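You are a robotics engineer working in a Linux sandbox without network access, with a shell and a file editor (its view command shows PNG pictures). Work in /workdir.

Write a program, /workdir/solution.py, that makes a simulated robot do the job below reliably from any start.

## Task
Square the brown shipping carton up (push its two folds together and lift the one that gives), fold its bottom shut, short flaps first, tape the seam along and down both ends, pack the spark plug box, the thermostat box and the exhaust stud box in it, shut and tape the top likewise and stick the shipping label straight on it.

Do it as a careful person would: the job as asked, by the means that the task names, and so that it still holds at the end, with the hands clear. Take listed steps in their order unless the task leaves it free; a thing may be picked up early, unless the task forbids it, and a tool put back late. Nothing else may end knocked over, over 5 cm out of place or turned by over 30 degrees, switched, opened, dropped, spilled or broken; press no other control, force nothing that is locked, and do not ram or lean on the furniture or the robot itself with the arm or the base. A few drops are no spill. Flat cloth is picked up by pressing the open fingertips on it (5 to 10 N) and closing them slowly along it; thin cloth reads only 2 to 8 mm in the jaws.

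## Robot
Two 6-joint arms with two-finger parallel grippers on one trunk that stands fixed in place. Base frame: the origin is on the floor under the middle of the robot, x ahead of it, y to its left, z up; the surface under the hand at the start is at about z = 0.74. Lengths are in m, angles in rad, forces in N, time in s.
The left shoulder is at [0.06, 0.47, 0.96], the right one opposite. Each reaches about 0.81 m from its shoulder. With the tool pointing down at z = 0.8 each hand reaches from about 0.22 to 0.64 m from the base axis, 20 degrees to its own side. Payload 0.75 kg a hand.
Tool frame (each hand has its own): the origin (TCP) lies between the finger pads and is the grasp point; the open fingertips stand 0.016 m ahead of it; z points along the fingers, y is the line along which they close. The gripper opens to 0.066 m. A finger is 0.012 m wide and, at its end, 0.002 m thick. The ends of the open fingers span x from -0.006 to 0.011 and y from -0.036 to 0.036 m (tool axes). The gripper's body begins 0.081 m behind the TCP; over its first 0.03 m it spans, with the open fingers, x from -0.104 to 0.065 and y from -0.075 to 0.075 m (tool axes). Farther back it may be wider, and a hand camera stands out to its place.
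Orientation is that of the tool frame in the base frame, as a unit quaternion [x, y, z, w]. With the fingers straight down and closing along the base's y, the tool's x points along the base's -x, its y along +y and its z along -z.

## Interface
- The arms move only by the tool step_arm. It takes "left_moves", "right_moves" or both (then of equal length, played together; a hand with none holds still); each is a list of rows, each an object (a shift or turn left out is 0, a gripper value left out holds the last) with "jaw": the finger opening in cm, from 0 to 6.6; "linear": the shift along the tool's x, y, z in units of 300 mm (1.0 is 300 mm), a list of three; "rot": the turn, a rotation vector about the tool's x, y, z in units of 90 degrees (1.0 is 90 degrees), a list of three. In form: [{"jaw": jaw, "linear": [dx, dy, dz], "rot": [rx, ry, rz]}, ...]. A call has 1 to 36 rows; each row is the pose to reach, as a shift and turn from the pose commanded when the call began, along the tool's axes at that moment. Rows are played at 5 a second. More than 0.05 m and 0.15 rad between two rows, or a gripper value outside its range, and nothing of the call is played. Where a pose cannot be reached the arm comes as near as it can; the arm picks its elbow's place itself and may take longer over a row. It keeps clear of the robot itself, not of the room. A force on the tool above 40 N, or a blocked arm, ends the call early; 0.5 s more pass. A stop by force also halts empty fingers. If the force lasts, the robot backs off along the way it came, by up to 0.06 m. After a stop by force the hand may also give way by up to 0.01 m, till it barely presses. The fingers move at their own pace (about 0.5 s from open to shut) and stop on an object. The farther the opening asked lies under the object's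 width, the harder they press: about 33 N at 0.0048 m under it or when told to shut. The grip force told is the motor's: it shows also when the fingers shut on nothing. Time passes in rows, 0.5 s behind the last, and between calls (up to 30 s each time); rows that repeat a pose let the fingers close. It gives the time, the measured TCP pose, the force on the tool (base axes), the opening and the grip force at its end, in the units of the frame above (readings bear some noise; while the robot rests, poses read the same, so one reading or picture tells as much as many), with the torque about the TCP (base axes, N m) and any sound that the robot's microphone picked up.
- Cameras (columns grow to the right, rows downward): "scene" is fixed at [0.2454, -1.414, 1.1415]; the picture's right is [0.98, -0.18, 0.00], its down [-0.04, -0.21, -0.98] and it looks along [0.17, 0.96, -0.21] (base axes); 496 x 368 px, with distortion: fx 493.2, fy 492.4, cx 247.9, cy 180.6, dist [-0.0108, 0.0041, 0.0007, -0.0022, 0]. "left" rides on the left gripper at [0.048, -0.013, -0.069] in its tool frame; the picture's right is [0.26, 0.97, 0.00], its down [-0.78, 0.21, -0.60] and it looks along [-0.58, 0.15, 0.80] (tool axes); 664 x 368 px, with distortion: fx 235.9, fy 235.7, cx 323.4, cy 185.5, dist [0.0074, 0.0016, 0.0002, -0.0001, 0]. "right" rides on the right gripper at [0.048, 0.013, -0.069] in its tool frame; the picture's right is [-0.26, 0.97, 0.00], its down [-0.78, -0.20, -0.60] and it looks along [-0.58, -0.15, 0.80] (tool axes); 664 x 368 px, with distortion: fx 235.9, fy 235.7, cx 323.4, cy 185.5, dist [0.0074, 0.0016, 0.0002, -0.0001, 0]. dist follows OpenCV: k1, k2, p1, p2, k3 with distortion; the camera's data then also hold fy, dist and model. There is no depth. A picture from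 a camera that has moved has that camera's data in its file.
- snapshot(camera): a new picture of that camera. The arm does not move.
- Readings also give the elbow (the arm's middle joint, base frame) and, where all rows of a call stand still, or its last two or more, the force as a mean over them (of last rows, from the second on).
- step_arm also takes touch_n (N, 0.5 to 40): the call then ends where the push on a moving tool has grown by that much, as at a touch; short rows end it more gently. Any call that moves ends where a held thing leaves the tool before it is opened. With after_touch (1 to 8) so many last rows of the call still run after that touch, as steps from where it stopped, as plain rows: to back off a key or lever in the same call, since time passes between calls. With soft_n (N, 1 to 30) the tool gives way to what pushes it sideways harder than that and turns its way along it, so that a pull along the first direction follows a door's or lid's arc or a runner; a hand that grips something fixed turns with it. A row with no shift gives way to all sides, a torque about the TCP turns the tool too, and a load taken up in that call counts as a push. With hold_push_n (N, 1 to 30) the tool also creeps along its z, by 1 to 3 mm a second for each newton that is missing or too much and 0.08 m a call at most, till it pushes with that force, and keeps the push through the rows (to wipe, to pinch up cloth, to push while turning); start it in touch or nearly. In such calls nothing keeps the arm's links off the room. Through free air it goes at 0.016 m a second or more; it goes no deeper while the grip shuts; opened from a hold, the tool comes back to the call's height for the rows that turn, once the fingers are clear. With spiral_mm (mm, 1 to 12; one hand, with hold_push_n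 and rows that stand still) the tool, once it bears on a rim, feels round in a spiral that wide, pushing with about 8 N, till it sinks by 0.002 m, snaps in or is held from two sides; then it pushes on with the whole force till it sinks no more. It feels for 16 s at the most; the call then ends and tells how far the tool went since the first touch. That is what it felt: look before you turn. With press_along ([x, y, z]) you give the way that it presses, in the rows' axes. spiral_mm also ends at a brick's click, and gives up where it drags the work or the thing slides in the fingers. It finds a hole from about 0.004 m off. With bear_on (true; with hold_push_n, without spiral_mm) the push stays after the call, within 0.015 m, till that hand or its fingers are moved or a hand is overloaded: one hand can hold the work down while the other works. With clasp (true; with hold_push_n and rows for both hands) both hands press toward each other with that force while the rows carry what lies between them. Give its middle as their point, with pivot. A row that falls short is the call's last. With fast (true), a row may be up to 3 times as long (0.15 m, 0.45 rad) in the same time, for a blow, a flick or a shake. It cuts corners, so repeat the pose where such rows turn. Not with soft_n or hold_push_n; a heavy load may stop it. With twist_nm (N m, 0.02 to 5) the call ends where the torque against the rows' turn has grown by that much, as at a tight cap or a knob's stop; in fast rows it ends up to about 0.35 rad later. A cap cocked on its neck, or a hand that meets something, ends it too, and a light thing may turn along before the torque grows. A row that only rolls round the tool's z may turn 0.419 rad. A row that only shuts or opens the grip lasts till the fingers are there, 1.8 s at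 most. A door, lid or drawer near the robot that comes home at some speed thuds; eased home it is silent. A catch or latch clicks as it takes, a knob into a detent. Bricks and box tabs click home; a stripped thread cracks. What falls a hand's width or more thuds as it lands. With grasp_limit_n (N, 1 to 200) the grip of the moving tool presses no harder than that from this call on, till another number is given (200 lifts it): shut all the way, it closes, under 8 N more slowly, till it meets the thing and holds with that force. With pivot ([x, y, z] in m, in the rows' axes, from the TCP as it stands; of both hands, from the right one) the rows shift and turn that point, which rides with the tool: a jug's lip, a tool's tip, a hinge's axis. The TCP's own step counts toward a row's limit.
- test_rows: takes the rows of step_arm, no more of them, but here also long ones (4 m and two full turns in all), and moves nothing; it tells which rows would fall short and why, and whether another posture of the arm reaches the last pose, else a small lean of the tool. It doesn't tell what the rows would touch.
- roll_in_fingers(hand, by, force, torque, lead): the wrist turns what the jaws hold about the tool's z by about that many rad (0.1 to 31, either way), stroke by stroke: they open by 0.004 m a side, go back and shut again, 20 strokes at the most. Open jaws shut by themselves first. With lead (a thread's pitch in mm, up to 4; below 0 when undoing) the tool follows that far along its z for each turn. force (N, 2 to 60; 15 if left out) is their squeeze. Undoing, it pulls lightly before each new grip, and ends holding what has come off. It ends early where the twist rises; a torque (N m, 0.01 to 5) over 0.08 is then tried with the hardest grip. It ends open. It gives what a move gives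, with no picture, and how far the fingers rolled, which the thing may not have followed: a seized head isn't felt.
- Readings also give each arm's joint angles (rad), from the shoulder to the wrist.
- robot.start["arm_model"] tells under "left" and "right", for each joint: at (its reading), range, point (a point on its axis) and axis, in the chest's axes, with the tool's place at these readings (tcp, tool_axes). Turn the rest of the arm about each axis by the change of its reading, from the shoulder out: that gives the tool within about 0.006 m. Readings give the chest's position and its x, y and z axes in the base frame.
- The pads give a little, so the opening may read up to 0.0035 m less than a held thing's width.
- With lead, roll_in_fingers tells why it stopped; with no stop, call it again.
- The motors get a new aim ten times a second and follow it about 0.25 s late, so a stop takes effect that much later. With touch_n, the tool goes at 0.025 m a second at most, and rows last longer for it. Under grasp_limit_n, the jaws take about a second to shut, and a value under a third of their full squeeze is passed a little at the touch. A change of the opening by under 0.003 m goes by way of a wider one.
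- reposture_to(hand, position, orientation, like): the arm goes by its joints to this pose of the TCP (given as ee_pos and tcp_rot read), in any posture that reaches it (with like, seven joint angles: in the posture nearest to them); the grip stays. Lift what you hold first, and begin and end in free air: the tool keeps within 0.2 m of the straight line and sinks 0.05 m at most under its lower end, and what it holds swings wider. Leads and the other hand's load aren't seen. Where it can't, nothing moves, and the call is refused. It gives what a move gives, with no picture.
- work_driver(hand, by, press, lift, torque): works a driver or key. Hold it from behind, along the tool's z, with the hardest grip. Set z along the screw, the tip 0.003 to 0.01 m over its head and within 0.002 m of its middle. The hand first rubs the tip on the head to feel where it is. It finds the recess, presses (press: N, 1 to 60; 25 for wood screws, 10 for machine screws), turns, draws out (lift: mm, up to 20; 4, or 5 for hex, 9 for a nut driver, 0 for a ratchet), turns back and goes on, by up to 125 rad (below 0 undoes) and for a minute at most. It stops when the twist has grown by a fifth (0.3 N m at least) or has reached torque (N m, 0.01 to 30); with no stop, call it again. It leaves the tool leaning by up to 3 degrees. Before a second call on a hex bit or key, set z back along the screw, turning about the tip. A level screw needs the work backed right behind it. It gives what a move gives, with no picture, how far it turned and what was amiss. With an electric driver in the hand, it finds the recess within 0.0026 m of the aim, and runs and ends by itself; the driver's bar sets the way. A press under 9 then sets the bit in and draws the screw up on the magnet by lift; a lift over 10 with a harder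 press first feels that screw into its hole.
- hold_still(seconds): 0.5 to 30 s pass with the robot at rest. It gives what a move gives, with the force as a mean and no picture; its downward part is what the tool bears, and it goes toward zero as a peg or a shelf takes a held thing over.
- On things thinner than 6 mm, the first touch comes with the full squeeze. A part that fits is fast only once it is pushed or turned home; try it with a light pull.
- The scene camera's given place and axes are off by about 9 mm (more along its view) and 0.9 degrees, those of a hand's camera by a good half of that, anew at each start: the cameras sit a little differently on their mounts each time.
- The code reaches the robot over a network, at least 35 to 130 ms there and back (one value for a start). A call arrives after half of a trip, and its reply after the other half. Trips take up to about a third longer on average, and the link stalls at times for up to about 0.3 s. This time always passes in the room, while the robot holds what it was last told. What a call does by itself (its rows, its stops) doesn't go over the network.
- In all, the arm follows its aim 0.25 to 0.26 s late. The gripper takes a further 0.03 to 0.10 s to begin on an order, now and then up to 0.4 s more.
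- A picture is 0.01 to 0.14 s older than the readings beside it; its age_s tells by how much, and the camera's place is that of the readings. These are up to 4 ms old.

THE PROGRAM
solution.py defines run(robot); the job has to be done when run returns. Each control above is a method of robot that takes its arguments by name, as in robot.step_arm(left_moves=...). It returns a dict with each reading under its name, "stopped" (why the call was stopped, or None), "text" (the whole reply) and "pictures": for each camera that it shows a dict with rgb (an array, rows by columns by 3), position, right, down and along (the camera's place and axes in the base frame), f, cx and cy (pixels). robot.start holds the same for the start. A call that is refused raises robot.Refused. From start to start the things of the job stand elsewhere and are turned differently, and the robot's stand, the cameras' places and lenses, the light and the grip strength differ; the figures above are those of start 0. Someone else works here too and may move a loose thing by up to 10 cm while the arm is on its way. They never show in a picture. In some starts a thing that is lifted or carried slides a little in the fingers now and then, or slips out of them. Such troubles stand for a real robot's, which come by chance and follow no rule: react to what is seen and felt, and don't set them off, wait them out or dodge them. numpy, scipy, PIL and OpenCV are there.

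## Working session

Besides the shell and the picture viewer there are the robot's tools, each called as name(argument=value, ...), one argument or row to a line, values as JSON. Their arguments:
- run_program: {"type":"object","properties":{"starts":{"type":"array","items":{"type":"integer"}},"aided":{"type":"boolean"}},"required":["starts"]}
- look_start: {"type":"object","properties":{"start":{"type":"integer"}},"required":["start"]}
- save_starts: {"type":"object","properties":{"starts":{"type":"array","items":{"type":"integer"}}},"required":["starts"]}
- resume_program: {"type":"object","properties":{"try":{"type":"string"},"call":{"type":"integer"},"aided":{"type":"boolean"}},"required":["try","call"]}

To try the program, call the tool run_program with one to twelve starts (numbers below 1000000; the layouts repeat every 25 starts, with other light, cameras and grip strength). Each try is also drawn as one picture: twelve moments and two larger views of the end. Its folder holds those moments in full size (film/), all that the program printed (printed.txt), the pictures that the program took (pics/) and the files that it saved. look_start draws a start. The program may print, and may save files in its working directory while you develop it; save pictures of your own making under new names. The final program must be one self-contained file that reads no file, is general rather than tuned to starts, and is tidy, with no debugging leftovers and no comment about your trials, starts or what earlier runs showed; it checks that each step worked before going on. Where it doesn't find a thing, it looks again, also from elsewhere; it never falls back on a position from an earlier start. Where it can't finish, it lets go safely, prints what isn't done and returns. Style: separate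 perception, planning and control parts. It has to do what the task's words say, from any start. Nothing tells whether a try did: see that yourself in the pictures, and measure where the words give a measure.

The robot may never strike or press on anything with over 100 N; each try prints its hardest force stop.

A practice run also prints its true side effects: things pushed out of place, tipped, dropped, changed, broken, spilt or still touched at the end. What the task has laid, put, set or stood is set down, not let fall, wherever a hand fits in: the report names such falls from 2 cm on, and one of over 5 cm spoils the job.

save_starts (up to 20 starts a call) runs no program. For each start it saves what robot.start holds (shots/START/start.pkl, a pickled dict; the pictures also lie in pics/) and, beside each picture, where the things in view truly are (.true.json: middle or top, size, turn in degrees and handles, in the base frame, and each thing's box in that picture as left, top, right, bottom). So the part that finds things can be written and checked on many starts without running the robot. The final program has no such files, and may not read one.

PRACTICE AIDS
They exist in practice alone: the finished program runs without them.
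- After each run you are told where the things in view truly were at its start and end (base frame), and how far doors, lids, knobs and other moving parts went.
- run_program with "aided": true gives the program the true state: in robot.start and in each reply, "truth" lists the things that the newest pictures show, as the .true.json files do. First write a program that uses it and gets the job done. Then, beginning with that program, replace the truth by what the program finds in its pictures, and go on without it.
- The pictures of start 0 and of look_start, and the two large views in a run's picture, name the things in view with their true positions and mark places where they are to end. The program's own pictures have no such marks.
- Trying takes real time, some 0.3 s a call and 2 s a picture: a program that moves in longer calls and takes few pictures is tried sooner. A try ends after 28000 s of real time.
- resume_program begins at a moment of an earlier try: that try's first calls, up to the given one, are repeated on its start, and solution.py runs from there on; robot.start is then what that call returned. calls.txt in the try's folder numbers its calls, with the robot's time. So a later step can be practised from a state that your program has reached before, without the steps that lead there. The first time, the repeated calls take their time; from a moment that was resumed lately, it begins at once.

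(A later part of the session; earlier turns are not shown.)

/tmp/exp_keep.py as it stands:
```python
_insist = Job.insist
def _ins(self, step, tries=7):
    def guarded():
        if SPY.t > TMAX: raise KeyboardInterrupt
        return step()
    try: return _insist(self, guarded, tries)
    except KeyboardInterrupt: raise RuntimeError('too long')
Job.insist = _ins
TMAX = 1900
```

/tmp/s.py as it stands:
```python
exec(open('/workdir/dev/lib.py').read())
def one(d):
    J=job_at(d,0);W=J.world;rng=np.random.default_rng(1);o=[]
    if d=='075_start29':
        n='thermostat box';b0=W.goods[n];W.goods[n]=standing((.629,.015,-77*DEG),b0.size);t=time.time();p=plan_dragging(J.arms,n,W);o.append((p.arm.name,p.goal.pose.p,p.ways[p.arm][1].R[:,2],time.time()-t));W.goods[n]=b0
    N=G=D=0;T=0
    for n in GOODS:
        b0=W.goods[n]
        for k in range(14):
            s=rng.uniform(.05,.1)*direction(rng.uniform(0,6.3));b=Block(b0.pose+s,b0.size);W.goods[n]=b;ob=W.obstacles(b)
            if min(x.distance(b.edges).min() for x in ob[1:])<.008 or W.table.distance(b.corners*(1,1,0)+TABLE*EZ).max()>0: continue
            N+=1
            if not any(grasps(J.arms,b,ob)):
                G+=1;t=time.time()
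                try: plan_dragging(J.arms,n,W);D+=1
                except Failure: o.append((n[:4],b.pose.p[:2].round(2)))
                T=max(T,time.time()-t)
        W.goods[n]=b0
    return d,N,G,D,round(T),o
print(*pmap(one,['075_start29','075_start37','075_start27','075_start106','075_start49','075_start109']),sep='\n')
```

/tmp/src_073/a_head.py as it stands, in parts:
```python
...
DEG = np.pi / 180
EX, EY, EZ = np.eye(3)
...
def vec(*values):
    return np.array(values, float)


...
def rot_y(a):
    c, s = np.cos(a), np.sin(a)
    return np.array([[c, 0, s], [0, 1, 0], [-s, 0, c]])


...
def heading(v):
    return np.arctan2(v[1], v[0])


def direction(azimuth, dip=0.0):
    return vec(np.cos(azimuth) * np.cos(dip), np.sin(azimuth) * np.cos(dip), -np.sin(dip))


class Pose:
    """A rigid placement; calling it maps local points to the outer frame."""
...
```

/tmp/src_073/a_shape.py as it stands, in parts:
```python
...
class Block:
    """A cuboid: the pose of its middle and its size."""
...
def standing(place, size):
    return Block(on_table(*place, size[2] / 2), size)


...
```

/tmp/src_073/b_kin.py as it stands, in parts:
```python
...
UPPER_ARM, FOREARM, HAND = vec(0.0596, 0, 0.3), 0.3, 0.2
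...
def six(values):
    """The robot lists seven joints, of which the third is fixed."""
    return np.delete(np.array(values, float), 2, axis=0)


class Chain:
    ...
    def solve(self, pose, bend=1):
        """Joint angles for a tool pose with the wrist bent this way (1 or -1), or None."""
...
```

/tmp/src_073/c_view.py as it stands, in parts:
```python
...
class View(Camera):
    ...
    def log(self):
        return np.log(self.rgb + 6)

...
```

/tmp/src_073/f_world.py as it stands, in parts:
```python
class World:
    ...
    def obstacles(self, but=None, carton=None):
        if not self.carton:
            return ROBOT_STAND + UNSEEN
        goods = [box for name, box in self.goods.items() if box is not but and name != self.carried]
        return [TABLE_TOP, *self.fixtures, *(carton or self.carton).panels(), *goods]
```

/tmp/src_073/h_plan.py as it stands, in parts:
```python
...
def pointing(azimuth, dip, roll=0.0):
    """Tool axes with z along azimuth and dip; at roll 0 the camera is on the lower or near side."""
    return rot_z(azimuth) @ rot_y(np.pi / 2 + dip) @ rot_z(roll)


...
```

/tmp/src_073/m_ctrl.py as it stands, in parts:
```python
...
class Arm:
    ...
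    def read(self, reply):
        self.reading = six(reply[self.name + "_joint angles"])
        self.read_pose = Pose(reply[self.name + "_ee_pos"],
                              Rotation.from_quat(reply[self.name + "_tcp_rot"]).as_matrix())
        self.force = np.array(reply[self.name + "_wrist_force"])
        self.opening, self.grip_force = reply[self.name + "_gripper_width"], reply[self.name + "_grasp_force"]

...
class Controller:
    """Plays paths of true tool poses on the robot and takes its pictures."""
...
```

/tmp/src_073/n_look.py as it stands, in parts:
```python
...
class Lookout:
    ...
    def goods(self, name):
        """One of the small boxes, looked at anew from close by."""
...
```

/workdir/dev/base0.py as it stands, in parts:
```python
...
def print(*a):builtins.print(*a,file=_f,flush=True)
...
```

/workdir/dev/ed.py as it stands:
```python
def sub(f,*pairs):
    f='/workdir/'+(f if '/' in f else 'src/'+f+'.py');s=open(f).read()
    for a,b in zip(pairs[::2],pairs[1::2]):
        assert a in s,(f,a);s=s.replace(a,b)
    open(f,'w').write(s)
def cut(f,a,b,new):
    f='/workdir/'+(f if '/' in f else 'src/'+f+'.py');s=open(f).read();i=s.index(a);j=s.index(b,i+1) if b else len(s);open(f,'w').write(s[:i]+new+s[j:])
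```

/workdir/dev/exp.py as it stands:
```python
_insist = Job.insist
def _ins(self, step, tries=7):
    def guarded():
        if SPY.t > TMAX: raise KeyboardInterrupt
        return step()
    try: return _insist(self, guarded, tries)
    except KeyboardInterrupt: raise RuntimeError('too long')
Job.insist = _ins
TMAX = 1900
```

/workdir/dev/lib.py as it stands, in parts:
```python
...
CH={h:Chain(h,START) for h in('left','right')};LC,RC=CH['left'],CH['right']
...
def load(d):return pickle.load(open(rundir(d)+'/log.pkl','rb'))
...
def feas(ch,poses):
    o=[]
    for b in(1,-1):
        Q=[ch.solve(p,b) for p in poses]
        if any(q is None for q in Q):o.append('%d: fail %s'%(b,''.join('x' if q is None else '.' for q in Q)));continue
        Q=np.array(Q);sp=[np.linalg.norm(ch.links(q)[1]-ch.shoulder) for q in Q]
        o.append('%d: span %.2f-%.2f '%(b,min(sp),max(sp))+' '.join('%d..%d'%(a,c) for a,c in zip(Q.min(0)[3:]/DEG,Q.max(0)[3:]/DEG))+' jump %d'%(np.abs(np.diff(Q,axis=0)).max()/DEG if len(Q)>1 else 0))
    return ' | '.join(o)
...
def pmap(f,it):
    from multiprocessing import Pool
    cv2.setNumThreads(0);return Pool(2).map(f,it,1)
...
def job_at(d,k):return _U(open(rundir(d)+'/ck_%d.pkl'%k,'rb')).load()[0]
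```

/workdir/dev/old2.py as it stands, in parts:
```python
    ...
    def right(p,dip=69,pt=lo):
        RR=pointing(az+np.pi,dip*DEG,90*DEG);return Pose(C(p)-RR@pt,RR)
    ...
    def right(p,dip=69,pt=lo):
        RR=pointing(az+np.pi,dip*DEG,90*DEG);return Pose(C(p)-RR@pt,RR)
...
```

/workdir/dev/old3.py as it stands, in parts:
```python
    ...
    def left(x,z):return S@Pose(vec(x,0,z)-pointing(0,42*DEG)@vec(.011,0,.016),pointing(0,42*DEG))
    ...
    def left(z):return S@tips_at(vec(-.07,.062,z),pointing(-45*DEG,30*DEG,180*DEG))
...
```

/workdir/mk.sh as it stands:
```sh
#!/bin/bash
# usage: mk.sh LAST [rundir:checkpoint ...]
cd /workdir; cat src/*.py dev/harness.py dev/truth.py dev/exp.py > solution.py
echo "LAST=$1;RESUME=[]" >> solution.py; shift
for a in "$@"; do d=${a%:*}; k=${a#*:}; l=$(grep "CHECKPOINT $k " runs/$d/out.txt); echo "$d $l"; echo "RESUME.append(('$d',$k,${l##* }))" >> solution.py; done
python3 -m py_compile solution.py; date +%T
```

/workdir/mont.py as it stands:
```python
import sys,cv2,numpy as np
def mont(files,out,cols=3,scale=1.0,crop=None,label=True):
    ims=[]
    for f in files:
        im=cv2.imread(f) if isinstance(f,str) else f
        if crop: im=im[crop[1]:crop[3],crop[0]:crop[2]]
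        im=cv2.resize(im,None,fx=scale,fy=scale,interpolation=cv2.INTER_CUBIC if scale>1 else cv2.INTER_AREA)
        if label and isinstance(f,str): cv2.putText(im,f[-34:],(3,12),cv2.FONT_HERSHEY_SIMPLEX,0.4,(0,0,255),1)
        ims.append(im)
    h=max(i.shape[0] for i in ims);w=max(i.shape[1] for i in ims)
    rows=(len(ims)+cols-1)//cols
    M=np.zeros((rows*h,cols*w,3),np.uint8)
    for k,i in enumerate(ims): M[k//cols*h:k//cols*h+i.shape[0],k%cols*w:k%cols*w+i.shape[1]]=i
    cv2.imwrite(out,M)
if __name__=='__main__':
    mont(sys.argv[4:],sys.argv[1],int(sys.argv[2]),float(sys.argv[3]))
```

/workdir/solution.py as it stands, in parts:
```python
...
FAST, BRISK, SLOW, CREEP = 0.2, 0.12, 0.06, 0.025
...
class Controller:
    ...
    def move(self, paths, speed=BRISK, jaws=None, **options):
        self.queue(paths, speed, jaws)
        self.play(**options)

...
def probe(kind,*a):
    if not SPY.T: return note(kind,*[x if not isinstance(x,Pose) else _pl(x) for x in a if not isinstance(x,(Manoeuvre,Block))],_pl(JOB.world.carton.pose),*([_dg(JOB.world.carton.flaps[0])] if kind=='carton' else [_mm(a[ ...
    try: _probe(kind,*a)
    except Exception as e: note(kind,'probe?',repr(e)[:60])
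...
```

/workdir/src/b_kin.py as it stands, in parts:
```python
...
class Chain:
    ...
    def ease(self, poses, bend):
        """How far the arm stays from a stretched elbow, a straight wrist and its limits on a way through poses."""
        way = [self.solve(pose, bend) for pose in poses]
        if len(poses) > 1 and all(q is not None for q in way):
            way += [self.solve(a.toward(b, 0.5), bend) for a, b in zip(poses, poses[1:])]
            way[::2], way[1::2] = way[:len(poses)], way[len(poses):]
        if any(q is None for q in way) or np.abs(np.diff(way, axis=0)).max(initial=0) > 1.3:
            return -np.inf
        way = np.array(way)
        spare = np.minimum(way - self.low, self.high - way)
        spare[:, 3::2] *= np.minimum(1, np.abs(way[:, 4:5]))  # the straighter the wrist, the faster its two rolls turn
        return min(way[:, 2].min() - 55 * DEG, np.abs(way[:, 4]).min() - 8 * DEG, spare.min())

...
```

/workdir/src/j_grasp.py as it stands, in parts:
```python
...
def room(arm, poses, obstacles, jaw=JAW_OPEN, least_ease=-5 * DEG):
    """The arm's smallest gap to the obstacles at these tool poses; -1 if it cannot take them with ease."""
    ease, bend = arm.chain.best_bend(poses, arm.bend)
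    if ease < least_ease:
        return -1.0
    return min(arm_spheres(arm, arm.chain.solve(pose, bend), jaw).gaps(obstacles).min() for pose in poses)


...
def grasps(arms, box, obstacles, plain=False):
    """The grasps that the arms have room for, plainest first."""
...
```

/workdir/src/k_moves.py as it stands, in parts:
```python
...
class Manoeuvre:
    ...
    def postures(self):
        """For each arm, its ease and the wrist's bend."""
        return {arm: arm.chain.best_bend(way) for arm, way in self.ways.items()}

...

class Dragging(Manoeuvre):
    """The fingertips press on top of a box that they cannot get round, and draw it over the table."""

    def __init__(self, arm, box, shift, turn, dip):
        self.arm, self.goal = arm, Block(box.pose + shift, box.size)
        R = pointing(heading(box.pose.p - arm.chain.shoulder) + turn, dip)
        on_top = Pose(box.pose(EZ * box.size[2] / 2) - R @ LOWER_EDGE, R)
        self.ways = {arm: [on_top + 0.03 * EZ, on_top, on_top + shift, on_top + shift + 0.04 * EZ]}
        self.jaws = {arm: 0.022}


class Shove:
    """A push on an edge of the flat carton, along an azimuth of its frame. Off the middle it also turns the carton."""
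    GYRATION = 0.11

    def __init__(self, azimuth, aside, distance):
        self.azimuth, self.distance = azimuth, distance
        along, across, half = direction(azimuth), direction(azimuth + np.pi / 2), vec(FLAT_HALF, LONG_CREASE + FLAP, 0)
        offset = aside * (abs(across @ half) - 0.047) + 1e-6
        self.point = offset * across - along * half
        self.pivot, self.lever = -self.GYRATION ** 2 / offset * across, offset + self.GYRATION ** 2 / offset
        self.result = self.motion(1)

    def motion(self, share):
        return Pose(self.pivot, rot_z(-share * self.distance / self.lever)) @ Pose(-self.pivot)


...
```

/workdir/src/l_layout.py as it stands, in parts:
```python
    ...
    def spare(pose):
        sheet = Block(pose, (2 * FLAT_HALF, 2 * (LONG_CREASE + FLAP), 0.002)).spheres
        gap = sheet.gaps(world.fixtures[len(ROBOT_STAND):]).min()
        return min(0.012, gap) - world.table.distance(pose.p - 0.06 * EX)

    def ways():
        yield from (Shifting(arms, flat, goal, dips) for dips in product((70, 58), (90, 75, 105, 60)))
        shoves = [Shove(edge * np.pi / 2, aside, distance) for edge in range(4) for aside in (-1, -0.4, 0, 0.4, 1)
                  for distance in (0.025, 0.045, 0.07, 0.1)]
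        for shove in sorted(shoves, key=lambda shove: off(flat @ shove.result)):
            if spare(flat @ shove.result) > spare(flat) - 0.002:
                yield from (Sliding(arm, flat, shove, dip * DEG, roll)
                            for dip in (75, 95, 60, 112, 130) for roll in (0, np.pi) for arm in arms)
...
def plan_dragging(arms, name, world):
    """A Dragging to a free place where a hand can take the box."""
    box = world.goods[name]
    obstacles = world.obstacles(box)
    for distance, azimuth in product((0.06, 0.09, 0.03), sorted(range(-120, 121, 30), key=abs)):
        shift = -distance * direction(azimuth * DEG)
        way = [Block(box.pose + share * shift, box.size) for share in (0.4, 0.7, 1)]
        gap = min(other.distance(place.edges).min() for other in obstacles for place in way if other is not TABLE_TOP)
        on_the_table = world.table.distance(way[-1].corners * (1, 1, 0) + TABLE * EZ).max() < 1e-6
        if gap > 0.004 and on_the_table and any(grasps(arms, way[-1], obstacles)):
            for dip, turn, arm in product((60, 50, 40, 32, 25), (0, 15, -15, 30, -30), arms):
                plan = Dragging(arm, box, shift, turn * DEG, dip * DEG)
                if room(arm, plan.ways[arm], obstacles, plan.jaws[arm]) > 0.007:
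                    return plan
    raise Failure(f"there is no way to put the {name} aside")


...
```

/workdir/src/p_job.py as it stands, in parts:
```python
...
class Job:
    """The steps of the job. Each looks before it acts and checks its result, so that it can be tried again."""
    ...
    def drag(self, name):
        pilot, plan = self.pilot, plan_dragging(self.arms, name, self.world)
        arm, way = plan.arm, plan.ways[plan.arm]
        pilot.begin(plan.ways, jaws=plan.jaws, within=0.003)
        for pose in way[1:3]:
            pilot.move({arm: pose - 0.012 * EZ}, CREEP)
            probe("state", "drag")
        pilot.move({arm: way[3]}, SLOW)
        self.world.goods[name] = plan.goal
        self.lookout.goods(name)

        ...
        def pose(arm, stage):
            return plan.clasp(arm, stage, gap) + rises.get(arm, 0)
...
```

```bash
cd /workdir && sed -n 1,72p src/b_kin.py; sed -n '/^def plan_route/,$p' src/i_route.py | head -70
```

```text
# =============================================================================
# Kinematics
# =============================================================================

UPPER_ARM, FOREARM, HAND = vec(0.0596, 0, 0.3), 0.3, 0.2
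JOINT_MARGIN = 0.13
FINGERTIP = vec(0.003, 0, 0.016)
JAW_OPEN = 0.066
CAMERA_MOUNT = {"left": Pose((0.048, -0.013, -0.0695), rot((-0.5439, -0.418, 1.264))),
                "right": Pose((0.048, 0.013, -0.0703), rot((-0.448, -0.5821, 1.7595)))}


def six(values):
    """The robot lists seven joints, of which the third is fixed."""
    return np.delete(np.array(values, float), 2, axis=0)


class Chain:
    """One arm's geometry, with the errors of its six joint readings, of its camera's mount and of its foot."""

    def __init__(self, name, start):
        model = start["arm_model"][name]
        self.name = name
        self.side = 1.0 if name == "left" else -1.0
        self.mirror = np.diag([1.0, -self.side, 1.0])
        self.shoulder = np.round(np.add(model["point"][1], start["chest position"]), 3)
        self.low, self.high = (six(model["range"]) + [JOINT_MARGIN, -JOINT_MARGIN]).T
        self.errors = np.zeros(15)
        self.white = None

    def links(self, q):
        """Elbow, wrist and tool pose at these joint angles."""
        R = rot_z(q[0]) @ rot_y(q[1])
        elbow = R @ UPPER_ARM
        R = R @ rot_y(q[2] - np.pi / 2)
        wrist = elbow + R[:, 0] * FOREARM
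        R = R @ rot_x(q[3]) @ rot_y(q[4]) @ rot_x(q[5]) @ rot_y(np.pi / 2)
        m, s = self.mirror, self.shoulder + self.errors[12:]
        return m @ elbow + s, m @ wrist + s, Pose(m @ (wrist + R[:, 2] * HAND) + s, m @ R @ m)

    def tool(self, q):
        return self.links(q)[2]

    def solve(self, pose, bend=1):
        """Joint angles for a tool pose with the wrist bent this way (1 or -1), or None."""
        R = self.mirror @ pose.R @ self.mirror
        w = self.mirror @ (pose.p - self.shoulder - self.errors[12:]) - R[:, 2] * HAND
        out, upper = np.hypot(w[0], w[1]), np.linalg.norm(UPPER_ARM)
        span = np.hypot(out, w[2])
        if not 0.1 < span < upper + FOREARM - 0.004:
            return None
        rise = np.arctan2(w[2], out) + np.arccos((upper**2 + span**2 - FOREARM**2) / (2 * upper * span))
        dip = np.arctan2(upper * np.sin(rise) - w[2], out - upper * np.cos(rise))
        lean = np.arctan2(UPPER_ARM[2], UPPER_ARM[0]) - rise
        W = (rot_z(heading(w)) @ rot_y(dip)).T @ R @ rot_y(-np.pi / 2)
        q = vec(heading(w), lean, dip + np.pi / 2 - lean, np.arctan2(bend * W[1, 0], -bend * W[2, 0]),
                bend * np.arccos(np.clip(W[0, 0], -1, 1)), np.arctan2(bend * W[0, 1], bend * W[0, 2]))
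        return q if (q > self.low).all() and (q < self.high).all() else None

    def stretched_by(self, pose):
        """Whether the elbow is so straight at this tool pose that its friction reads like a collision."""
        return np.linalg.norm(pose(-HAND * EZ) - self.shoulder) > 0.575

    def crowded_by(self, pose):
        """Whether the wrist comes down on the robot's trunk at this tool pose."""
        ahead, _, above = pose(-HAND * EZ) - self.shoulder
        return ahead < 0.08 and above < -0.025

    def ease(self, poses, bend):
        """How far the arm stays from a stretched elbow, a straight wrist and its limits on a way through poses."""
        way = [self.solve(pose, bend) for pose in poses]
def plan_routes(arms, goals, obstacles):
    """Routes to the goals, {arm: joint angles}, as a list of stages in each of which the arms move together."""
    for order in (arms, arms[::-1]):
        routes, place = {}, {arm: arm.joints for arm in arms}
        for arm, other in (order, order[::-1]):
            if arm in goals:
                routes[arm] = find_route(arm, goals[arm], obstacles + [arm_spheres(other, place[other])])
                place[arm] = goals[arm]
        if all(routes.values()):
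            if len(routes) == 2:
                pairs = ([arm_spheres(arm, routes[arm](share)) for arm in arms] for share in np.linspace(0.1, 0.9, 25))
                if all(one.gaps([other])[0] > CLEARANCE for one, other in pairs):
                    return [routes]
            return [{arm: route} for arm, route in routes.items()]
    raise Failure("no free way for the arms")
```

```bash
cd /workdir && cat > /tmp/s2.py <<'EOF'
exec(open('/workdir/dev/lib.py').read())
J=job_at('075_start29',0);W=J.world
n='thermostat box';b=W.goods[n]=standing((.629,.015,-77*DEG),W.goods[n].size);ob=W.obstacles(b)
print(J.left.chain.low/DEG,J.left.chain.high/DEG,J.left.chain.shoulder,J.right.chain.shoulder)
for dip in(40,32,25,18,10):
  for a in J.arms:
        p=Dragging(a,b,-.06*EX,0,dip*DEG);w=p.ways[a]
        print(dip,a.name,feas(a.chain,w),[np.linalg.norm(P(-HAND*EZ)-a.chain.shoulder).round(3) for P in w])
EOF
OMP_NUM_THREADS=1 python3 /tmp/s2.py
```

```text
[-167.5518  -96.5514    9.4486 -167.5518  -97.5518 -167.5518] [167.5518  62.5515 170.5518 167.5518 118.5513 167.5518] [0.06 0.47 0.96] [ 0.06 -0.47  0.96]
40 left 1: fail .x.. | -1: fail xx.x [np.float64(0.57), np.float64(0.571), np.float64(0.526), np.float64(0.525)]
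40 right 1: fail xx.. | -1: fail xx.x [np.float64(0.589), np.float64(0.59), np.float64(0.546), np.float64(0.545)]
32 left 1: fail .x.. | -1: fail xx.. [np.float64(0.552), np.float64(0.554), np.float64(0.509), np.float64(0.506)]
32 right 1: fail .x.. | -1: fail xx.. [np.float64(0.571), np.float64(0.573), np.float64(0.529), np.float64(0.526)]
25 left 1: fail xxxx | -1: fail .x.. [np.float64(0.54), np.float64(0.543), np.float64(0.498), np.float64(0.494)]
25 right 1: fail xxx. | -1: fail .x.. [np.float64(0.559), np.float64(0.562), np.float64(0.518), np.float64(0.514)]
18 left 1: fail xxxx | -1: fail .x.. [np.float64(0.532), np.float64(0.536), np.float64(0.492), np.float64(0.485)]
18 right 1: fail xxxx | -1: fail .x.. [np.float64(0.55), np.float64(0.555), np.float64(0.512), np.float64(0.505)]
10 left 1: fail xxxx | -1: fail .x.. [np.float64(0.528), np.float64(0.534), np.float64(0.49), np.float64(0.481)]
10 right 1: fail xxxx | -1: fail xx.. [np.float64(0.546), np.float64(0.553), np.float64(0.51), np.float64(0.501)]
```

```bash
cd /workdir && cat > /tmp/s2.py <<'EOF'
exec(open('/workdir/dev/lib.py').read())
def one(d):
    L=pickle.load(open(d+'/log.pkl','rb'));Q=np.array([six(e['state'][h+'_joint angles']) for e in L for h in CH])
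    return Q.min(0)/DEG,Q.max(0)/DEG,[L[-1]['errors'][h][1]/DEG for h in CH]
R=pmap(one,sorted(glob.glob('runs/072*'))[:8])
print(np.min([r[0] for r in R],0),np.max([r[1] for r in R],0),np.round([r[2] for r in R],1).ravel())
J=job_at('075_start29',0);W=J.world
n='thermostat box';b=W.goods[n]=standing((.629,.015,-77*DEG),W.goods[n].size);ob=W.obstacles(b)
for a in J.arms:a.chain.high[1]+=7*DEG
for dip in(40,32,25,18):
  for a in J.arms:
        p=Dragging(a,b,-.06*EX,0,dip*DEG);w=p.ways[a]
        print(dip,a.name,[None if q is None else (q/DEG).round() for q in (a.chain.solve(w[1],1),a.chain.solve(w[1],-1))],room(a,w,ob,.022))
print([(g.arm.name,np.round(g.way,2),g.arm.chain.solve(g.pose)) for g in islice(grasps(J.arms,b,ob),3)])
EOF
OMP_NUM_THREADS=1 python3 /tmp/s2.py
```

```text
[ -50.8787  -44.6907   34.091  -144.2135 -100.3822 -166.3869] [101.8146  62.1086 159.2823 156.9904 113.2165 156.4175] [-0.2 -0.2 -0.7  0.   0.2 -0.1  0.4 -0.2  0.2 -0.1  0.2 -0.  -0.5  0.1 -0.1  0. ]
40 left [array([38., 65., 45.,  2., 20., -2.]), None] -1.0
40 right [array([40., 69., 38.,  0., 23., -0.]), None] -1.0
32 left [array([ 38.,  63.,  55.,   9.,   4., -10.]), None] -1.0
32 right [array([40., 65., 50.,  0.,  7., -1.]), None] -1.0
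25 left [None, array([38., 63., 60., -6., -8.,  5.])] -0.031789262446688546
25 right [None, array([40., 65., 56., -1., -5.,  1.])] 0.012568739944581638
18 left [None, array([ 38.,  64.,  63.,  -3., -19.,   2.])] -0.031617948581698044
18 right [None, array([ 40.,  66.,  59.,  -0., -17.,   0.])] 0.00850271935556196
[]
```

```bash
cd /workdir && cat > /tmp/e.py <<'EOF'
exec(open('/workdir/dev/ed.py').read())
sub('b_kin','''JOINT_MARGIN = 0.13
''','''# Plans keep off the joints' limits, but at need the shoulder may stoop a little farther.
JOINT_MARGIN, STOOP = 0.13, vec(0, 0.05, 0, 0, 0, 0)
''','(q < self.high).all()','(q < self.high + STOOP).all()')
sub('k_moves','''        R = pointing(heading(box.pose.p - arm.chain.shoulder) + turn, dip)
        on_top = Pose(box.pose(EZ * box.size[2] / 2) - R @ LOWER_EDGE, R)
''','''        outward = heading(box.pose.p - arm.chain.shoulder)
        R = pointing(outward + turn, dip)
        on_top = Pose(box.pose(EZ * box.size[2] / 2) - 0.005 * direction(outward) - R @ LOWER_EDGE, R)
''')
EOF
python3 /tmp/e.py; OMP_NUM_THREADS=1 timeout 170 python3 /tmp/s.py; sed -n 1,33p src/l_layout.py
```

```text
('075_start29', 15, 0, 0, 0, [('right', array([0.569, 0.015, 0.76 ]), array([ 0.6897,  0.5879, -0.4226]), 0.03484654426574707)])
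('075_start37', 22, 4, 3, 2, [('spar', array([0.64, 0.04]))])
('075_start27', 29, 0, 0, 0, [])
('075_start106', 24, 0, 0, 0, [])
('075_start49', 14, 0, 0, 0, [])
('075_start109', 29, 0, 0, 0, [])


# =============================================================================
# Planning: where on the table to work
# =============================================================================

def appraise(make, fixtures, at_least):
    """The least merit of the manoeuvres that a function yields, and those; it gives up below at_least."""
    merit, manoeuvres = 1.0, []
    try:
        for manoeuvre in make():
            manoeuvres.append(manoeuvre)
            merit = min(merit, manoeuvre.merit(fixtures, at_least))
            if merit <= at_least:
                break
    except Failure:
        merit = -np.inf
    return merit, manoeuvres


def choose(options, fixtures, what):
    """Of options, each a cost and a function that yields manoeuvres, the manoeuvres with the best merit less cost."""
    best, chosen = -2.5, None
    for cost, make in sorted(options, key=lambda option: option[0]):
        if 1 - cost > best:
            merit, manoeuvres = appraise(make, fixtures, best + cost)
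            if merit - cost > best:
                best, chosen = merit - cost, manoeuvres
    if not chosen:
        raise Failure(f"there is no room or reach for {what}")
    return chosen
```

```bash
cd /workdir && cat >> dev/exp.py <<EOF
END_AT = $(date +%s) + 7*60
EOF
cat >> dev/exp.py <<'EOF'
_c = Controller._call
def _call(self, control, **k):
    if time.time() > END_AT: raise KeyboardInterrupt
    return _c(self, control, **k)
Controller._call = _call
_ct = Job.clear_table
def _clear(self, m): _ct(self, m); raise KeyboardInterrupt
Job.clear_table = _clear
EOF
./mk.sh 1 075_start29:0; cp /tmp/exp_keep.py dev/exp.py; (OMP_NUM_THREADS=1 nice python3 dev/dry1.py 0 3 10 4 6 16 19 22 > /tmp/dry.txt 2>&1 &)
```

```text
075_start29 [34 63s] CHECKPOINT 0 63.1
16:31:02
```

resume_program(
  try="075_start29",
  call=34,
  aided=true,
)

```text
start 29: the program ran to its end; ended at 179 s after 65 calls; force stops 0; side effects: none; picture: runs/076_start29/film.png
truly, at the start (base frame, m): brown shipping carton middle [0.476, -0.172, 0.742], turned -87.0 degrees; spark plug box middle [0.452, 0.231, 0.76], turned -10.0 degrees; brown shipping carton inside top [0.432, -0.175, 0.818], turned -87.0 degrees; thermostat box middle [0.55, -0.018, 0.76], turned -78.0 degrees; exhaust stud box middle [0.444, 0.059, 0.755], turned -145.0 degrees; shipping label middle [0.533, 0.13, 0.815], turned -90.0 degrees; brown shipping carton back bottom flap middle [0.397, -0.327, 0.751], turned to 0.0 degrees (shut 90.0, open 0.0); brown shipping carton front bottom flap middle [0.388, -0.177, 0.742], turned to 0.0 degrees (shut 90.0, open 0.0); brown shipping carton left bottom flap middle [0.39, -0.142, 0.748], turned to 0.0 degrees (shut 90.0, open 0.0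); brown shipping carton back wall middle [0.485, -0.322, 0.751], turned to 178.0 degrees (shut 90.0, open 0.0); brown shipping carton right bottom flap middle [0.403, -0.362, 0.744], turned to -0.0 degrees (shut 90.0, open 0.0); brown shipping carton left wall middle [0.474, -0.137, 0.748], turned to 2.0 degrees (shut 90.0, open 0.0); brown shipping carton right wall middle [0.487, -0.357, 0.744], turned to 2.0 degrees (shut 90.0, open 0.0); brown shipping carton back top flap middle [0.574, -0.317, 0.751], turned to 0.0 degrees (shut 90.0, open 0.0); brown shipping carton front top flap middle [0.565, -0.167, 0.742], turned to 0.0 degrees (shut 90.0, open 0.0); brown shipping carton left top flap middle [0.559, -0.132, 0.748], turned to 0.0 degrees (shut 90.0, open 0.0)
truly, at the end (base frame, m): brown shipping carton middle [0.476, -0.172, 0.742], turned -87.0 degrees; spark plug box middle [0.452, 0.231, 0.76], turned -10.0 degrees; brown shipping carton inside top [0.432, -0.175, 0.818], turned -87.0 degrees; thermostat box middle [0.629, 0.015, 0.76], turned -77.0 degrees; exhaust stud box middle [0.249, 0.394, 0.755], turned 90.0 degrees; shipping label middle [0.533, 0.13, 0.815], turned -90.0 degrees; brown shipping carton left top flap middle [0.559, -0.132, 0.748], turned to 0.0 degrees (shut 90.0, open 0.0); label feeder middle [0.566, 0.13, 0.777], turned -90.0 degrees; brown shipping carton front top flap middle [0.565, -0.167, 0.742], turned to 0.0 degrees (shut 90.0, open 0.0); brown shipping carton left wall middle [0.474, -0.137, 0.748], turned to 2.0 degrees (shut 90.0, open 0.0); brown shipping carton left bottom flap middle [0.39, -0.142, 0.748], turned to 0.0 degrees (shut 90.0, open 0.0); brown shipping carton front bottom flap middle [0.388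, -0.177, 0.742], turned to 0.0 degrees (shut 90.0, open 0.0); leaflet middle [0.759, -0.25, 0.873], turned -90.0 degrees; brown shipping carton back top flap middle [0.574, -0.317, 0.751], turned to 0.0 degrees (shut 90.0, open 0.0); brown shipping carton back wall middle [0.485, -0.322, 0.751], turned to 178.0 degrees (shut 90.0, open 0.0); brown shipping carton right top flap middle [0.572, -0.352, 0.744], turned to -0.0 degrees (shut 90.0, open 0.0)
truly, parts that move: brown shipping carton back bottom flap turns from 90 (shut) to 0 (open) degrees: 0 at the start, 0 to 0 on the way, 0 at the end; brown shipping carton front bottom flap turns from 90 (shut) to 0 (open) degrees: 0 at the start, 0 to 0 on the way, 0 at the end; brown shipping carton left bottom flap turns from 90 (shut) to 0 (open) degrees: 0 at the start, 0 to 0 on the way, 0 at the end; brown shipping carton back wall turns from 90 (shut) to 0 (open) degrees: 178 at the start, 178 to 178 on the way, 178 at the end; brown shipping carton right bottom flap turns from 90 (shut) to 0 (open) degrees: -0 at the start, -0 to -0 on the way, -0 at the end; brown shipping carton left wall turns from 90 (shut) to 0 (open) degrees: 2 at the start, 2 to 2 on the way, 2 at the end; brown shipping carton right wall turns from 90 (shut) to 0 (open) degrees: 2 at the start, 2 to 2 on the way, 2 at the end; brown shipping carton back top flap turns from 90 (shut) to 0 (open) degrees: 0 at the start, 0 to 0 on the way, 0 at the end
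Trouble: the thermostat box has been moved.
Trouble: the right arm cannot reach [0.621 0.005 0.788].
Trouble: the right arm cannot reach [0.618 0.008 0.788].
Trouble: the right arm cannot reach [0.62  0.008 0.789].
Trouble: the right arm cannot reach [0.619 0.009 0.79 ].
Trouble: the right arm cannot reach [0.62  0.008 0.79 ].
Trouble: the right arm cannot reach [0.619 0.009 0.79 ].
1 Failure('the right arm cannot reach [0.619 0.009 0.79 ]')
```

```bash
cd /workdir; cut -c1-200 runs/076*/out.txt; cat /tmp/dry.txt
```

```text
[36 68s] exhau (444,59,755 -145) tilt 0 err 0,3,0.3
[41 76s] exhau (444,59,755 -145) tilt 0 err 0,2,-0.0
[52 95s] exhau (249,394,755 90) tilt 0 err 1,1,0.0
[54 100s] therm (550,-18,760 -78) tilt 0 err 0,1,3.2
[58 106s] therm (629,15,760 -77) tilt 0 err 2,-5,-11.6
[58 106s] TROUBLE Failure('the thermostat box has been moved') take:2701<clear_table:2677<_clear:3334<place_flat_carton:2728<square_up:2752<guarded:3322
[62 113s] therm (629,15,760 -77) tilt 0 err 3,0,-1.1
[68 120s] TROUBLE Failure('the right arm cannot reach [0.621 0.005 0.788]') reach:2176<<lambda>:2168<queue:2222<move:2285<drag:2688<clear_table:2675<_clear:3334<place_flat_carton:2728<square_up:2752<g
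[72 128s] therm (629,15,760 -77) tilt 0 err 1,3,1.0
[73 131s] TROUBLE Failure('the right arm cannot reach [0.618 0.008 0.788]') reach:2176<<lambda>:2168<queue:2222<move:2285<drag:2688<clear_table:2675<_clear:3334<place_flat_carton:2728<square_up:2752<g
[77 138s] therm (629,15,760 -77) tilt 0 err 2,2,-0.8
[79 143s] TROUBLE Failure('the right arm cannot reach [0.62 0.008 0.789]') reach:2176<<lambda>:2168<queue:2222<move:2285<drag:2688<clear_table:2675<_clear:3334<place_flat_carton:2728<square_up:2752<gu
[83 150s] therm (629,15,760 -77) tilt 0 err 1,4,0.9
[84 154s] TROUBLE Failure('the right arm cannot reach [0.619 0.009 0.79 ]') reach:2176<<lambda>:2168<queue:2222<move:2285<drag:2688<clear_table:2675<_clear:3334<place_flat_carton:2728<square_up:2752<g
[88 161s] therm (629,15,760 -77) tilt 0 err 2,3,-2.2
[89 165s] TROUBLE Failure('the right arm cannot reach [0.62 0.008 0.79 ]') reach:2176<<lambda>:2168<queue:2222<move:2285<drag:2688<clear_table:2675<_clear:3334<place_flat_carton:2728<square_up:2752<gu
[93 172s] therm (629,15,760 -77) tilt 0 err 1,4,-2.4
[94 175s] TROUBLE Failure('the right arm cannot reach [0.619 0.009 0.79 ]') reach:2176<<lambda>:2168<queue:2222<move:2285<drag:2688<clear_table:2675<_clear:3334<place_flat_carton:2728<square_up:2752<g
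[96 179s] Traceback reach:2176<<lambda>:2168<queue:2222<move:2285<drag:2688<clear_table:2675<_clear:3334<place_flat_carton:2728<square_up:2752<guarded:3322<insist:2623<_ins:3323 Failure('the right arm
0: 921 calls 334 pics 92 hops 4 cpu 32 merit 0.5 390,-160,-90 360,20,-75 380,-185,-62 360,80,-90
3: 943 calls 335 pics 92 hops 2 cpu 25 merit 0.2 390,-180,-90 390,0,-67 400,-185,-62 400,-185,-62
10: 911 calls 334 pics 89 hops 6 cpu 37 merit 0.5 390,-180,-90 360,20,-75 360,-170,-59 360,-170,-59
4: 943 calls 345 pics 95 hops 6 cpu 30 merit 0.3 350,-180,-96 360,0,-75 360,-170,-59 360,-170,-59
6: 967 calls 355 pics 95 hops 10 cpu 46 merit 0.3 335,-180,-96 360,0,-75 360,-170,-59 360,80,-90
16: 921 calls 337 pics 92 hops 6 cpu 33 merit 0.3 350,-180,-96 360,0,-75 360,-170,-59 360,-170,-59
19: 909 calls 335 pics 89 hops 8 cpu 37 merit 0.5 390,-180,-90 375,0,-67 360,-170,-59 360,-170,-59
22: 953 calls 344 pics 95 hops 4 cpu 40 merit 0.5 390,-180,-90 360,20,-75 380,-185,-62 380,-185,-62
```

```bash
cd /workdir && cat > /tmp/e.py <<'EOF'
exec(open('/workdir/dev/ed.py').read())
sub('b_kin','vec(0, 0.05, 0, 0, 0, 0)','vec(0, 0.08, 0, 0, 0, 0)',
'''np.abs(way[:, 4]).min() - 8 * DEG, spare.min())''','''np.abs(way[:, 4]).min() - 8 * DEG, spare.min(), 3 * spare.min())''',
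'''        """How far the arm stays from a stretched elbow, a straight wrist and its limits on a way through poses."""
''','''        """How far the arm stays from a stretched elbow, a straight wrist and its limits on a way through poses.
        Stooping counts threefold."""
''')
sub('k_moves','''and draw it over the table."""

''','''and draw it over the table."""
    PRESS = 0.012 * EZ

''','''[on_top + 0.03 * EZ, on_top, on_top + shift, on_top + shift + 0.04 * EZ]}
''','''[on_top + 0.03 * EZ, on_top - self.PRESS, on_top + shift - self.PRESS,
                           on_top + shift + 0.04 * EZ]}
''')
sub('l_layout','''                if room(arm, plan.ways[arm], obstacles, plan.jaws[arm]) > 0.007:
                    return plan
''','''                poses = [pose + plan.PRESS for pose in plan.ways[arm]]
                if plan.postures[arm][0] > -14 * DEG and room(arm, poses, obstacles, plan.jaws[arm], -9 * DEG) > 0.007:
                    return plan
''')
EOF
python3 /tmp/e.py; OMP_NUM_THREADS=1 timeout 170 python3 /tmp/s.py; cat >> dev/exp.py <<EOF
END_AT = $(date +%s) + 5*60
EOF
cat >> dev/exp.py <<'EOF'
_c = Controller._call
def _call(self, control, **k):
    if time.time() > END_AT: raise KeyboardInterrupt
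    return _c(self, control, **k)
Controller._call = _call
_ct = Job.clear_table
def _clear(self, m): _ct(self, m); raise KeyboardInterrupt
Job.clear_table = _clear
EOF
./mk.sh 1 075_start29:0; cp /tmp/exp_keep.py dev/exp.py
```

```text
('075_start29', 15, 1, 1, 0, [('right', array([0.569, 0.015, 0.76 ]), array([ 0.6897,  0.5879, -0.4226]), 0.057724714279174805)])
('075_start37', 22, 4, 3, 2, [('spar', array([0.64, 0.04]))])
('075_start27', 29, 0, 0, 0, [])
('075_start106', 24, 0, 0, 0, [])
('075_start49', 14, 0, 0, 0, [])
('075_start109', 29, 0, 0, 0, [])
075_start29 [34 63s] CHECKPOINT 0 63.1
16:40:27
```

```bash
cd /workdir && python3 - <<'EOF'
exec(open('/workdir/dev/ed.py').read())
for f in ('p_job','./solution.py'):
    sub(f,'pilot.move({arm: pose - 0.012 * EZ}, CREEP)\n            probe("state", "drag")','pilot.move({arm: pose}, CREEP)\n            probe("state", "drag")')
EOF
grep -n "def drag" -A11 solution.py
```

```text
2687:    def drag(self, name):
2688-        pilot, plan = self.pilot, plan_dragging(self.arms, name, self.world)
2689-        arm, way = plan.arm, plan.ways[plan.arm]
2690-        pilot.begin(plan.ways, jaws=plan.jaws, within=0.003)
2691-        for pose in way[1:3]:
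2692-            pilot.move({arm: pose}, CREEP)
2693-            probe("state", "drag")
2694-        pilot.move({arm: way[3]}, SLOW)
2695-        self.world.goods[name] = plan.goal
2696-        self.lookout.goods(name)
2697-
2698-    def take(self, name, grasp):
```

resume_program(
  try="075_start29",
  call=34,
  aided=true,
)

```text
start 29: the program ran to its end; ended at 260 s after 101 calls; force stops 0; side effects: none; picture: runs/077_start29/film.png
truly, at the start (base frame, m): brown shipping carton middle [0.476, -0.172, 0.742], turned -87.0 degrees; spark plug box middle [0.452, 0.231, 0.76], turned -10.0 degrees; brown shipping carton inside top [0.432, -0.175, 0.818], turned -87.0 degrees; thermostat box middle [0.55, -0.018, 0.76], turned -78.0 degrees; exhaust stud box middle [0.444, 0.059, 0.755], turned -145.0 degrees; shipping label middle [0.533, 0.13, 0.815], turned -90.0 degrees; brown shipping carton back bottom flap middle [0.397, -0.327, 0.751], turned to 0.0 degrees (shut 90.0, open 0.0); brown shipping carton front bottom flap middle [0.388, -0.177, 0.742], turned to 0.0 degrees (shut 90.0, open 0.0); brown shipping carton left bottom flap middle [0.39, -0.142, 0.748], turned to 0.0 degrees (shut 90.0, open 0.0); brown shipping carton back wall middle [0.485, -0.322, 0.751], turned to 178.0 degrees (shut 90.0, open 0.0); brown shipping carton right bottom flap middle [0.403, -0.362, 0.744], turned to -0.0 degrees (shut 90.0, open 0.0); brown shipping carton left wall middle [0.474, -0.137, 0.748], turned to 2.0 degrees (shut 90.0, open 0.0); brown shipping carton right wall middle [0.487, -0.357, 0.744], turned to 2.0 degrees (shut 90.0, open 0.0); brown shipping carton back top flap middle [0.574, -0.317, 0.751], turned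 to 0.0 degrees (shut 90.0, open 0.0); brown shipping carton front top flap middle [0.565, -0.167, 0.742], turned to 0.0 degrees (shut 90.0, open 0.0); brown shipping carton left top flap middle [0.559, -0.132, 0.748], turned to 0.0 degrees (shut 90.0, open 0.0)
truly, at the end (base frame, m): brown shipping carton middle [0.476, -0.172, 0.742], turned -87.0 degrees; spark plug box middle [0.452, 0.231, 0.76], turned -10.0 degrees; brown shipping carton inside top [0.432, -0.175, 0.818], turned -87.0 degrees; thermostat box middle [0.627, 0.015, 0.76], turned -78.0 degrees; exhaust stud box middle [0.25, 0.393, 0.755], turned 90.0 degrees; shipping label middle [0.533, 0.13, 0.815], turned -90.0 degrees; label feeder middle [0.566, 0.13, 0.777], turned -90.0 degrees; brown shipping carton left top flap middle [0.559, -0.132, 0.748], turned to 0.0 degrees (shut 90.0, open 0.0); brown shipping carton left wall middle [0.474, -0.137, 0.748], turned to 2.0 degrees (shut 90.0, open 0.0); brown shipping carton front top flap middle [0.565, -0.167, 0.742], turned to 0.0 degrees (shut 90.0, open 0.0); brown shipping carton left bottom flap middle [0.39, -0.142, 0.748], turned to 0.0 degrees (shut 90.0, open 0.0); brown shipping carton front bottom flap middle [0.388, -0.177, 0.742], turned to 0.0 degrees (shut 90.0, open 0.0); leaflet middle [0.759, -0.25, 0.873], turned -90.0 degrees; brown shipping carton back top flap middle [0.574, -0.317, 0.751], turned to 0.0 degrees (shut 90.0, open 0.0); brown shipping carton back wall middle [0.485, -0.322, 0.751], turned to 178.0 degrees (shut 90.0, open 0.0); brown shipping carton right top flap middle [0.572, -0.352, 0.744], turned to -0.0 degrees (shut 90.0, open 0.0)
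truly, parts that move: brown shipping carton back bottom flap turns from 90 (shut) to 0 (open) degrees: 0 at the start, 0 to 0 on the way, 0 at the end; brown shipping carton front bottom flap turns from 90 (shut) to 0 (open) degrees: 0 at the start, 0 to 0 on the way, 0 at the end; brown shipping carton left bottom flap turns from 90 (shut) to 0 (open) degrees: 0 at the start, 0 to 0 on the way, 0 at the end; brown shipping carton back wall turns from 90 (shut) to 0 (open) degrees: 178 at the start, 178 to 178 on the way, 178 at the end; brown shipping carton right bottom flap turns from 90 (shut) to 0 (open) degrees: -0 at the start, -0 to -0 on the way, -0 at the end; brown shipping carton left wall turns from 90 (shut) to 0 (open) degrees: 2 at the start, 2 to 2 on the way, 2 at the end; brown shipping carton right wall turns from 90 (shut) to 0 (open) degrees: 2 at the start, 2 to 2 on the way, 2 at the end; brown shipping carton back top flap turns from 90 (shut) to 0 (open) degrees: 0 at the start, 0 to 0 on the way, 0 at the end
Trouble: the thermostat box has been moved.
1 RuntimeError('too long')
```

```bash
cd /workdir; cut -c1-170 runs/077*/out.txt
```

```text
[36 68s] exhau (444,59,755 -145) tilt 0 err 1,2,-0.0
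[40 76s] exhau (444,59,755 -145) tilt 0 err 1,2,-0.2
[51 94s] exhau (250,393,755 90) tilt 0 err 0,2,0.0
[53 99s] therm (550,-18,760 -78) tilt 0 err 2,0,0.9
[57 105s] therm (629,15,760 -77) tilt 0 err -6,2,78.4
[57 105s] TROUBLE Failure('the thermostat box has been moved') take:2705<clear_table:2681<_clear:3338<place_flat_carton:2732<square_up:2756<guarded:3326
[61 112s] therm (629,15,760 -77) tilt 0 err 2,3,-2.2
[68 122s] drag (481,-247,746 -87) t90 sk2 fl 0,0,0,0 l lag 0,1,0 F 9,-2,2 r lag -2,-4,-10 F -14,-16,12
[69 126s] drag (481,-247,746 -87) t90 sk2 fl 0,0,0,0 l lag 1,1,0 F 9,-2,2 r lag 2,0,5 F 16,15,-11
[72 132s] therm (629,15,760 -77) tilt 0 err 2,1,-0.8
[74 134s] therm (629,15,760 -77) tilt 0 err 1,4,-2.2
[77 142s] drag (481,-247,746 -87) t90 sk2 fl 0,0,0,0 l lag 0,0,1 F 9,-1,2 r lag -3,-1,-10 F -17,-18,10
[78 146s] drag (481,-247,746 -87) t90 sk2 fl 0,0,0,0 l lag 1,0,0 F 8,-1,1 r lag 1,1,3 F 16,15,-11
[81 151s] therm (629,15,760 -77) tilt 0 err 1,3,-0.2
[83 153s] therm (629,15,760 -77) tilt 0 err 1,2,3.3
[85 159s] drag (481,-247,746 -87) t90 sk2 fl 0,0,0,0 l lag 0,1,0 F 10,-3,3 r lag -4,-1,-10 F -15,-16,12
[86 163s] drag (481,-247,746 -87) t90 sk2 fl 0,0,0,0 l lag 0,1,0 F 9,-2,2 r lag 0,1,3 F 16,15,-12
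[89 168s] therm (629,15,760 -77) tilt 0 err 1,2,-0.2
[91 170s] therm (629,15,760 -77) tilt 0 err 0,3,1.4
[93 177s] drag (481,-247,746 -87) t90 sk2 fl 0,0,0,0 l lag 0,0,0 F 10,-2,3 r lag -2,-3,-10 F -15,-15,12
[94 181s] drag (481,-247,746 -87) t90 sk2 fl 0,0,0,0 l lag 0,0,0 F 9,-2,1 r lag 1,0,3 F 16,15,-11
[97 186s] therm (628,15,760 -78) tilt 0 err 2,2,1.3
[99 188s] therm (628,15,760 -78) tilt 0 err 2,3,-1.2
[102 195s] drag (481,-247,746 -87) t90 sk2 fl 0,0,0,0 l lag 1,-1,2 F 3,-1,2 r lag -4,-2,-11 F -14,-16,11
[103 199s] drag (481,-247,746 -87) t90 sk2 fl 0,0,0,0 l lag 1,-1,2 F 2,0,2 r lag -1,1,3 F 16,14,-12
[106 204s] therm (628,15,760 -78) tilt 0 err 2,1,0.5
[108 206s] therm (628,15,760 -78) tilt 0 err 2,3,-0.6
[110 213s] drag (481,-247,746 -87) t90 sk2 fl 0,0,0,0 l lag 0,2,0 F 10,-2,2 r lag -4,-1,-11 F -14,-14,10
[111 217s] drag (481,-247,746 -87) t90 sk2 fl 0,0,0,0 l lag 1,1,0 F 9,-2,2 r lag 0,1,3 F 16,16,-12
[114 222s] therm (628,15,760 -78) tilt 0 err 2,2,-0.6
[116 224s] therm (628,15,760 -78) tilt 0 err 2,3,-0.7
[118 231s] drag (481,-247,746 -87) t90 sk2 fl 0,0,0,0 l lag 0,1,1 F 8,-1,1 r lag -2,-2,-10 F -10,-10,10
[119 234s] drag (481,-247,746 -87) t90 sk2 fl 0,0,0,0 l lag 1,1,1 F 7,-2,0 r lag -1,1,3 F 16,14,-12
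[122 240s] therm (628,15,760 -78) tilt 0 err 2,2,0.0
[124 242s] therm (628,15,760 -78) tilt 0 err 0,3,3.2
[126 248s] drag (481,-247,746 -87) t90 sk2 fl 0,0,0,0 l lag 0,-1,2 F 11,-2,2 r lag -3,-1,-9 F -16,-14,12
[127 252s] drag (481,-247,746 -87) t90 sk2 fl 0,0,0,0 l lag 1,-2,2 F 10,-2,1 r lag 0,2,5 F 16,15,-11
[130 257s] therm (627,15,760 -78) tilt 0 err 0,5,0.7
[132 259s] therm (627,15,760 -78) tilt 0 err 1,3,-0.3
[132 259s] Traceback _ins:3328 RuntimeError('too long')
```

```bash
cd /workdir && cat > /tmp/e.py <<'EOF'
exec(open('/workdir/dev/ed.py').read())
cut('k_moves','class Dragging(','class Shove:','''class Dragging(Manoeuvre):
    """The wrist presses the fingertips on top of a box that they cannot get round, and they draw it over the table."""
    PRESS = Pose(-HAND * EZ, rot_y(11 * DEG)) @ Pose(HAND * EZ)

    def __init__(self, arm, box, shift, turn, dip):
        self.arm, self.goal = arm, Block(box.pose + shift, box.size)
        outward = heading(box.pose.p - arm.chain.shoulder)
        R = pointing(outward + turn, dip)
        start = Pose(box.pose(EZ * box.size[2] / 2) - 0.005 * direction(outward) - R @ LOWER_EDGE, R)
        self.on_top = [start, start + shift]
        self.ways = {arm: [start + 0.03 * EZ, *(pose @ self.PRESS for pose in self.on_top), start + shift + 0.04 * EZ]}
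        self.jaws = {arm: 0.022}


''')
sub('l_layout','''                poses = [pose + plan.PRESS for pose in plan.ways[arm]]
                if plan.postures[arm][0] > -14 * DEG and room(arm, poses, obstacles, plan.jaws[arm], -9 * DEG) > 0.007:
                    return plan
''','''                gap = room(arm, plan.on_top, obstacles, plan.jaws[arm], -9 * DEG)
                if gap > 0.007 and plan.postures[arm][0] > -9 * DEG:
                    return plan
''','(60, 50, 40, 32, 25), (0, 15','(60, 50, 40, 35, 30, 20), (0, 15')
sub('b_kin','vec(0, 0.08, 0, 0, 0, 0)','vec(0, 0.06, 0, 0, 0, 0)')
EOF
python3 /tmp/e.py; OMP_NUM_THREADS=1 timeout 170 python3 /tmp/s.py; cat >> dev/exp.py <<EOF
END_AT = $(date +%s) + 4*60
EOF
cat >> dev/exp.py <<'EOF'
_c = Controller._call
def _call(self, control, **k):
    if time.time() > END_AT or SPY.t > 175: raise KeyboardInterrupt
    return _c(self, control, **k)
Controller._call = _call
_ct = Job.clear_table
def _clear(self, m): _ct(self, m); raise KeyboardInterrupt
Job.clear_table = _clear
EOF
./mk.sh 1 075_start29:0; cp /tmp/exp_keep.py dev/exp.py
```

```text
('075_start29', 15, 1, 1, 0, [('right', array([0.569, 0.015, 0.76 ]), array([ 0.5287,  0.4506, -0.7193]), 0.04416203498840332)])
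('075_start37', 22, 4, 3, 3, [('spar', array([0.64, 0.04]))])
('075_start27', 29, 0, 0, 0, [])
('075_start106', 24, 0, 0, 0, [])
('075_start49', 14, 0, 0, 0, [])
('075_start109', 29, 0, 0, 0, [])
075_start29 [34 63s] CHECKPOINT 0 63.1
16:48:47
```

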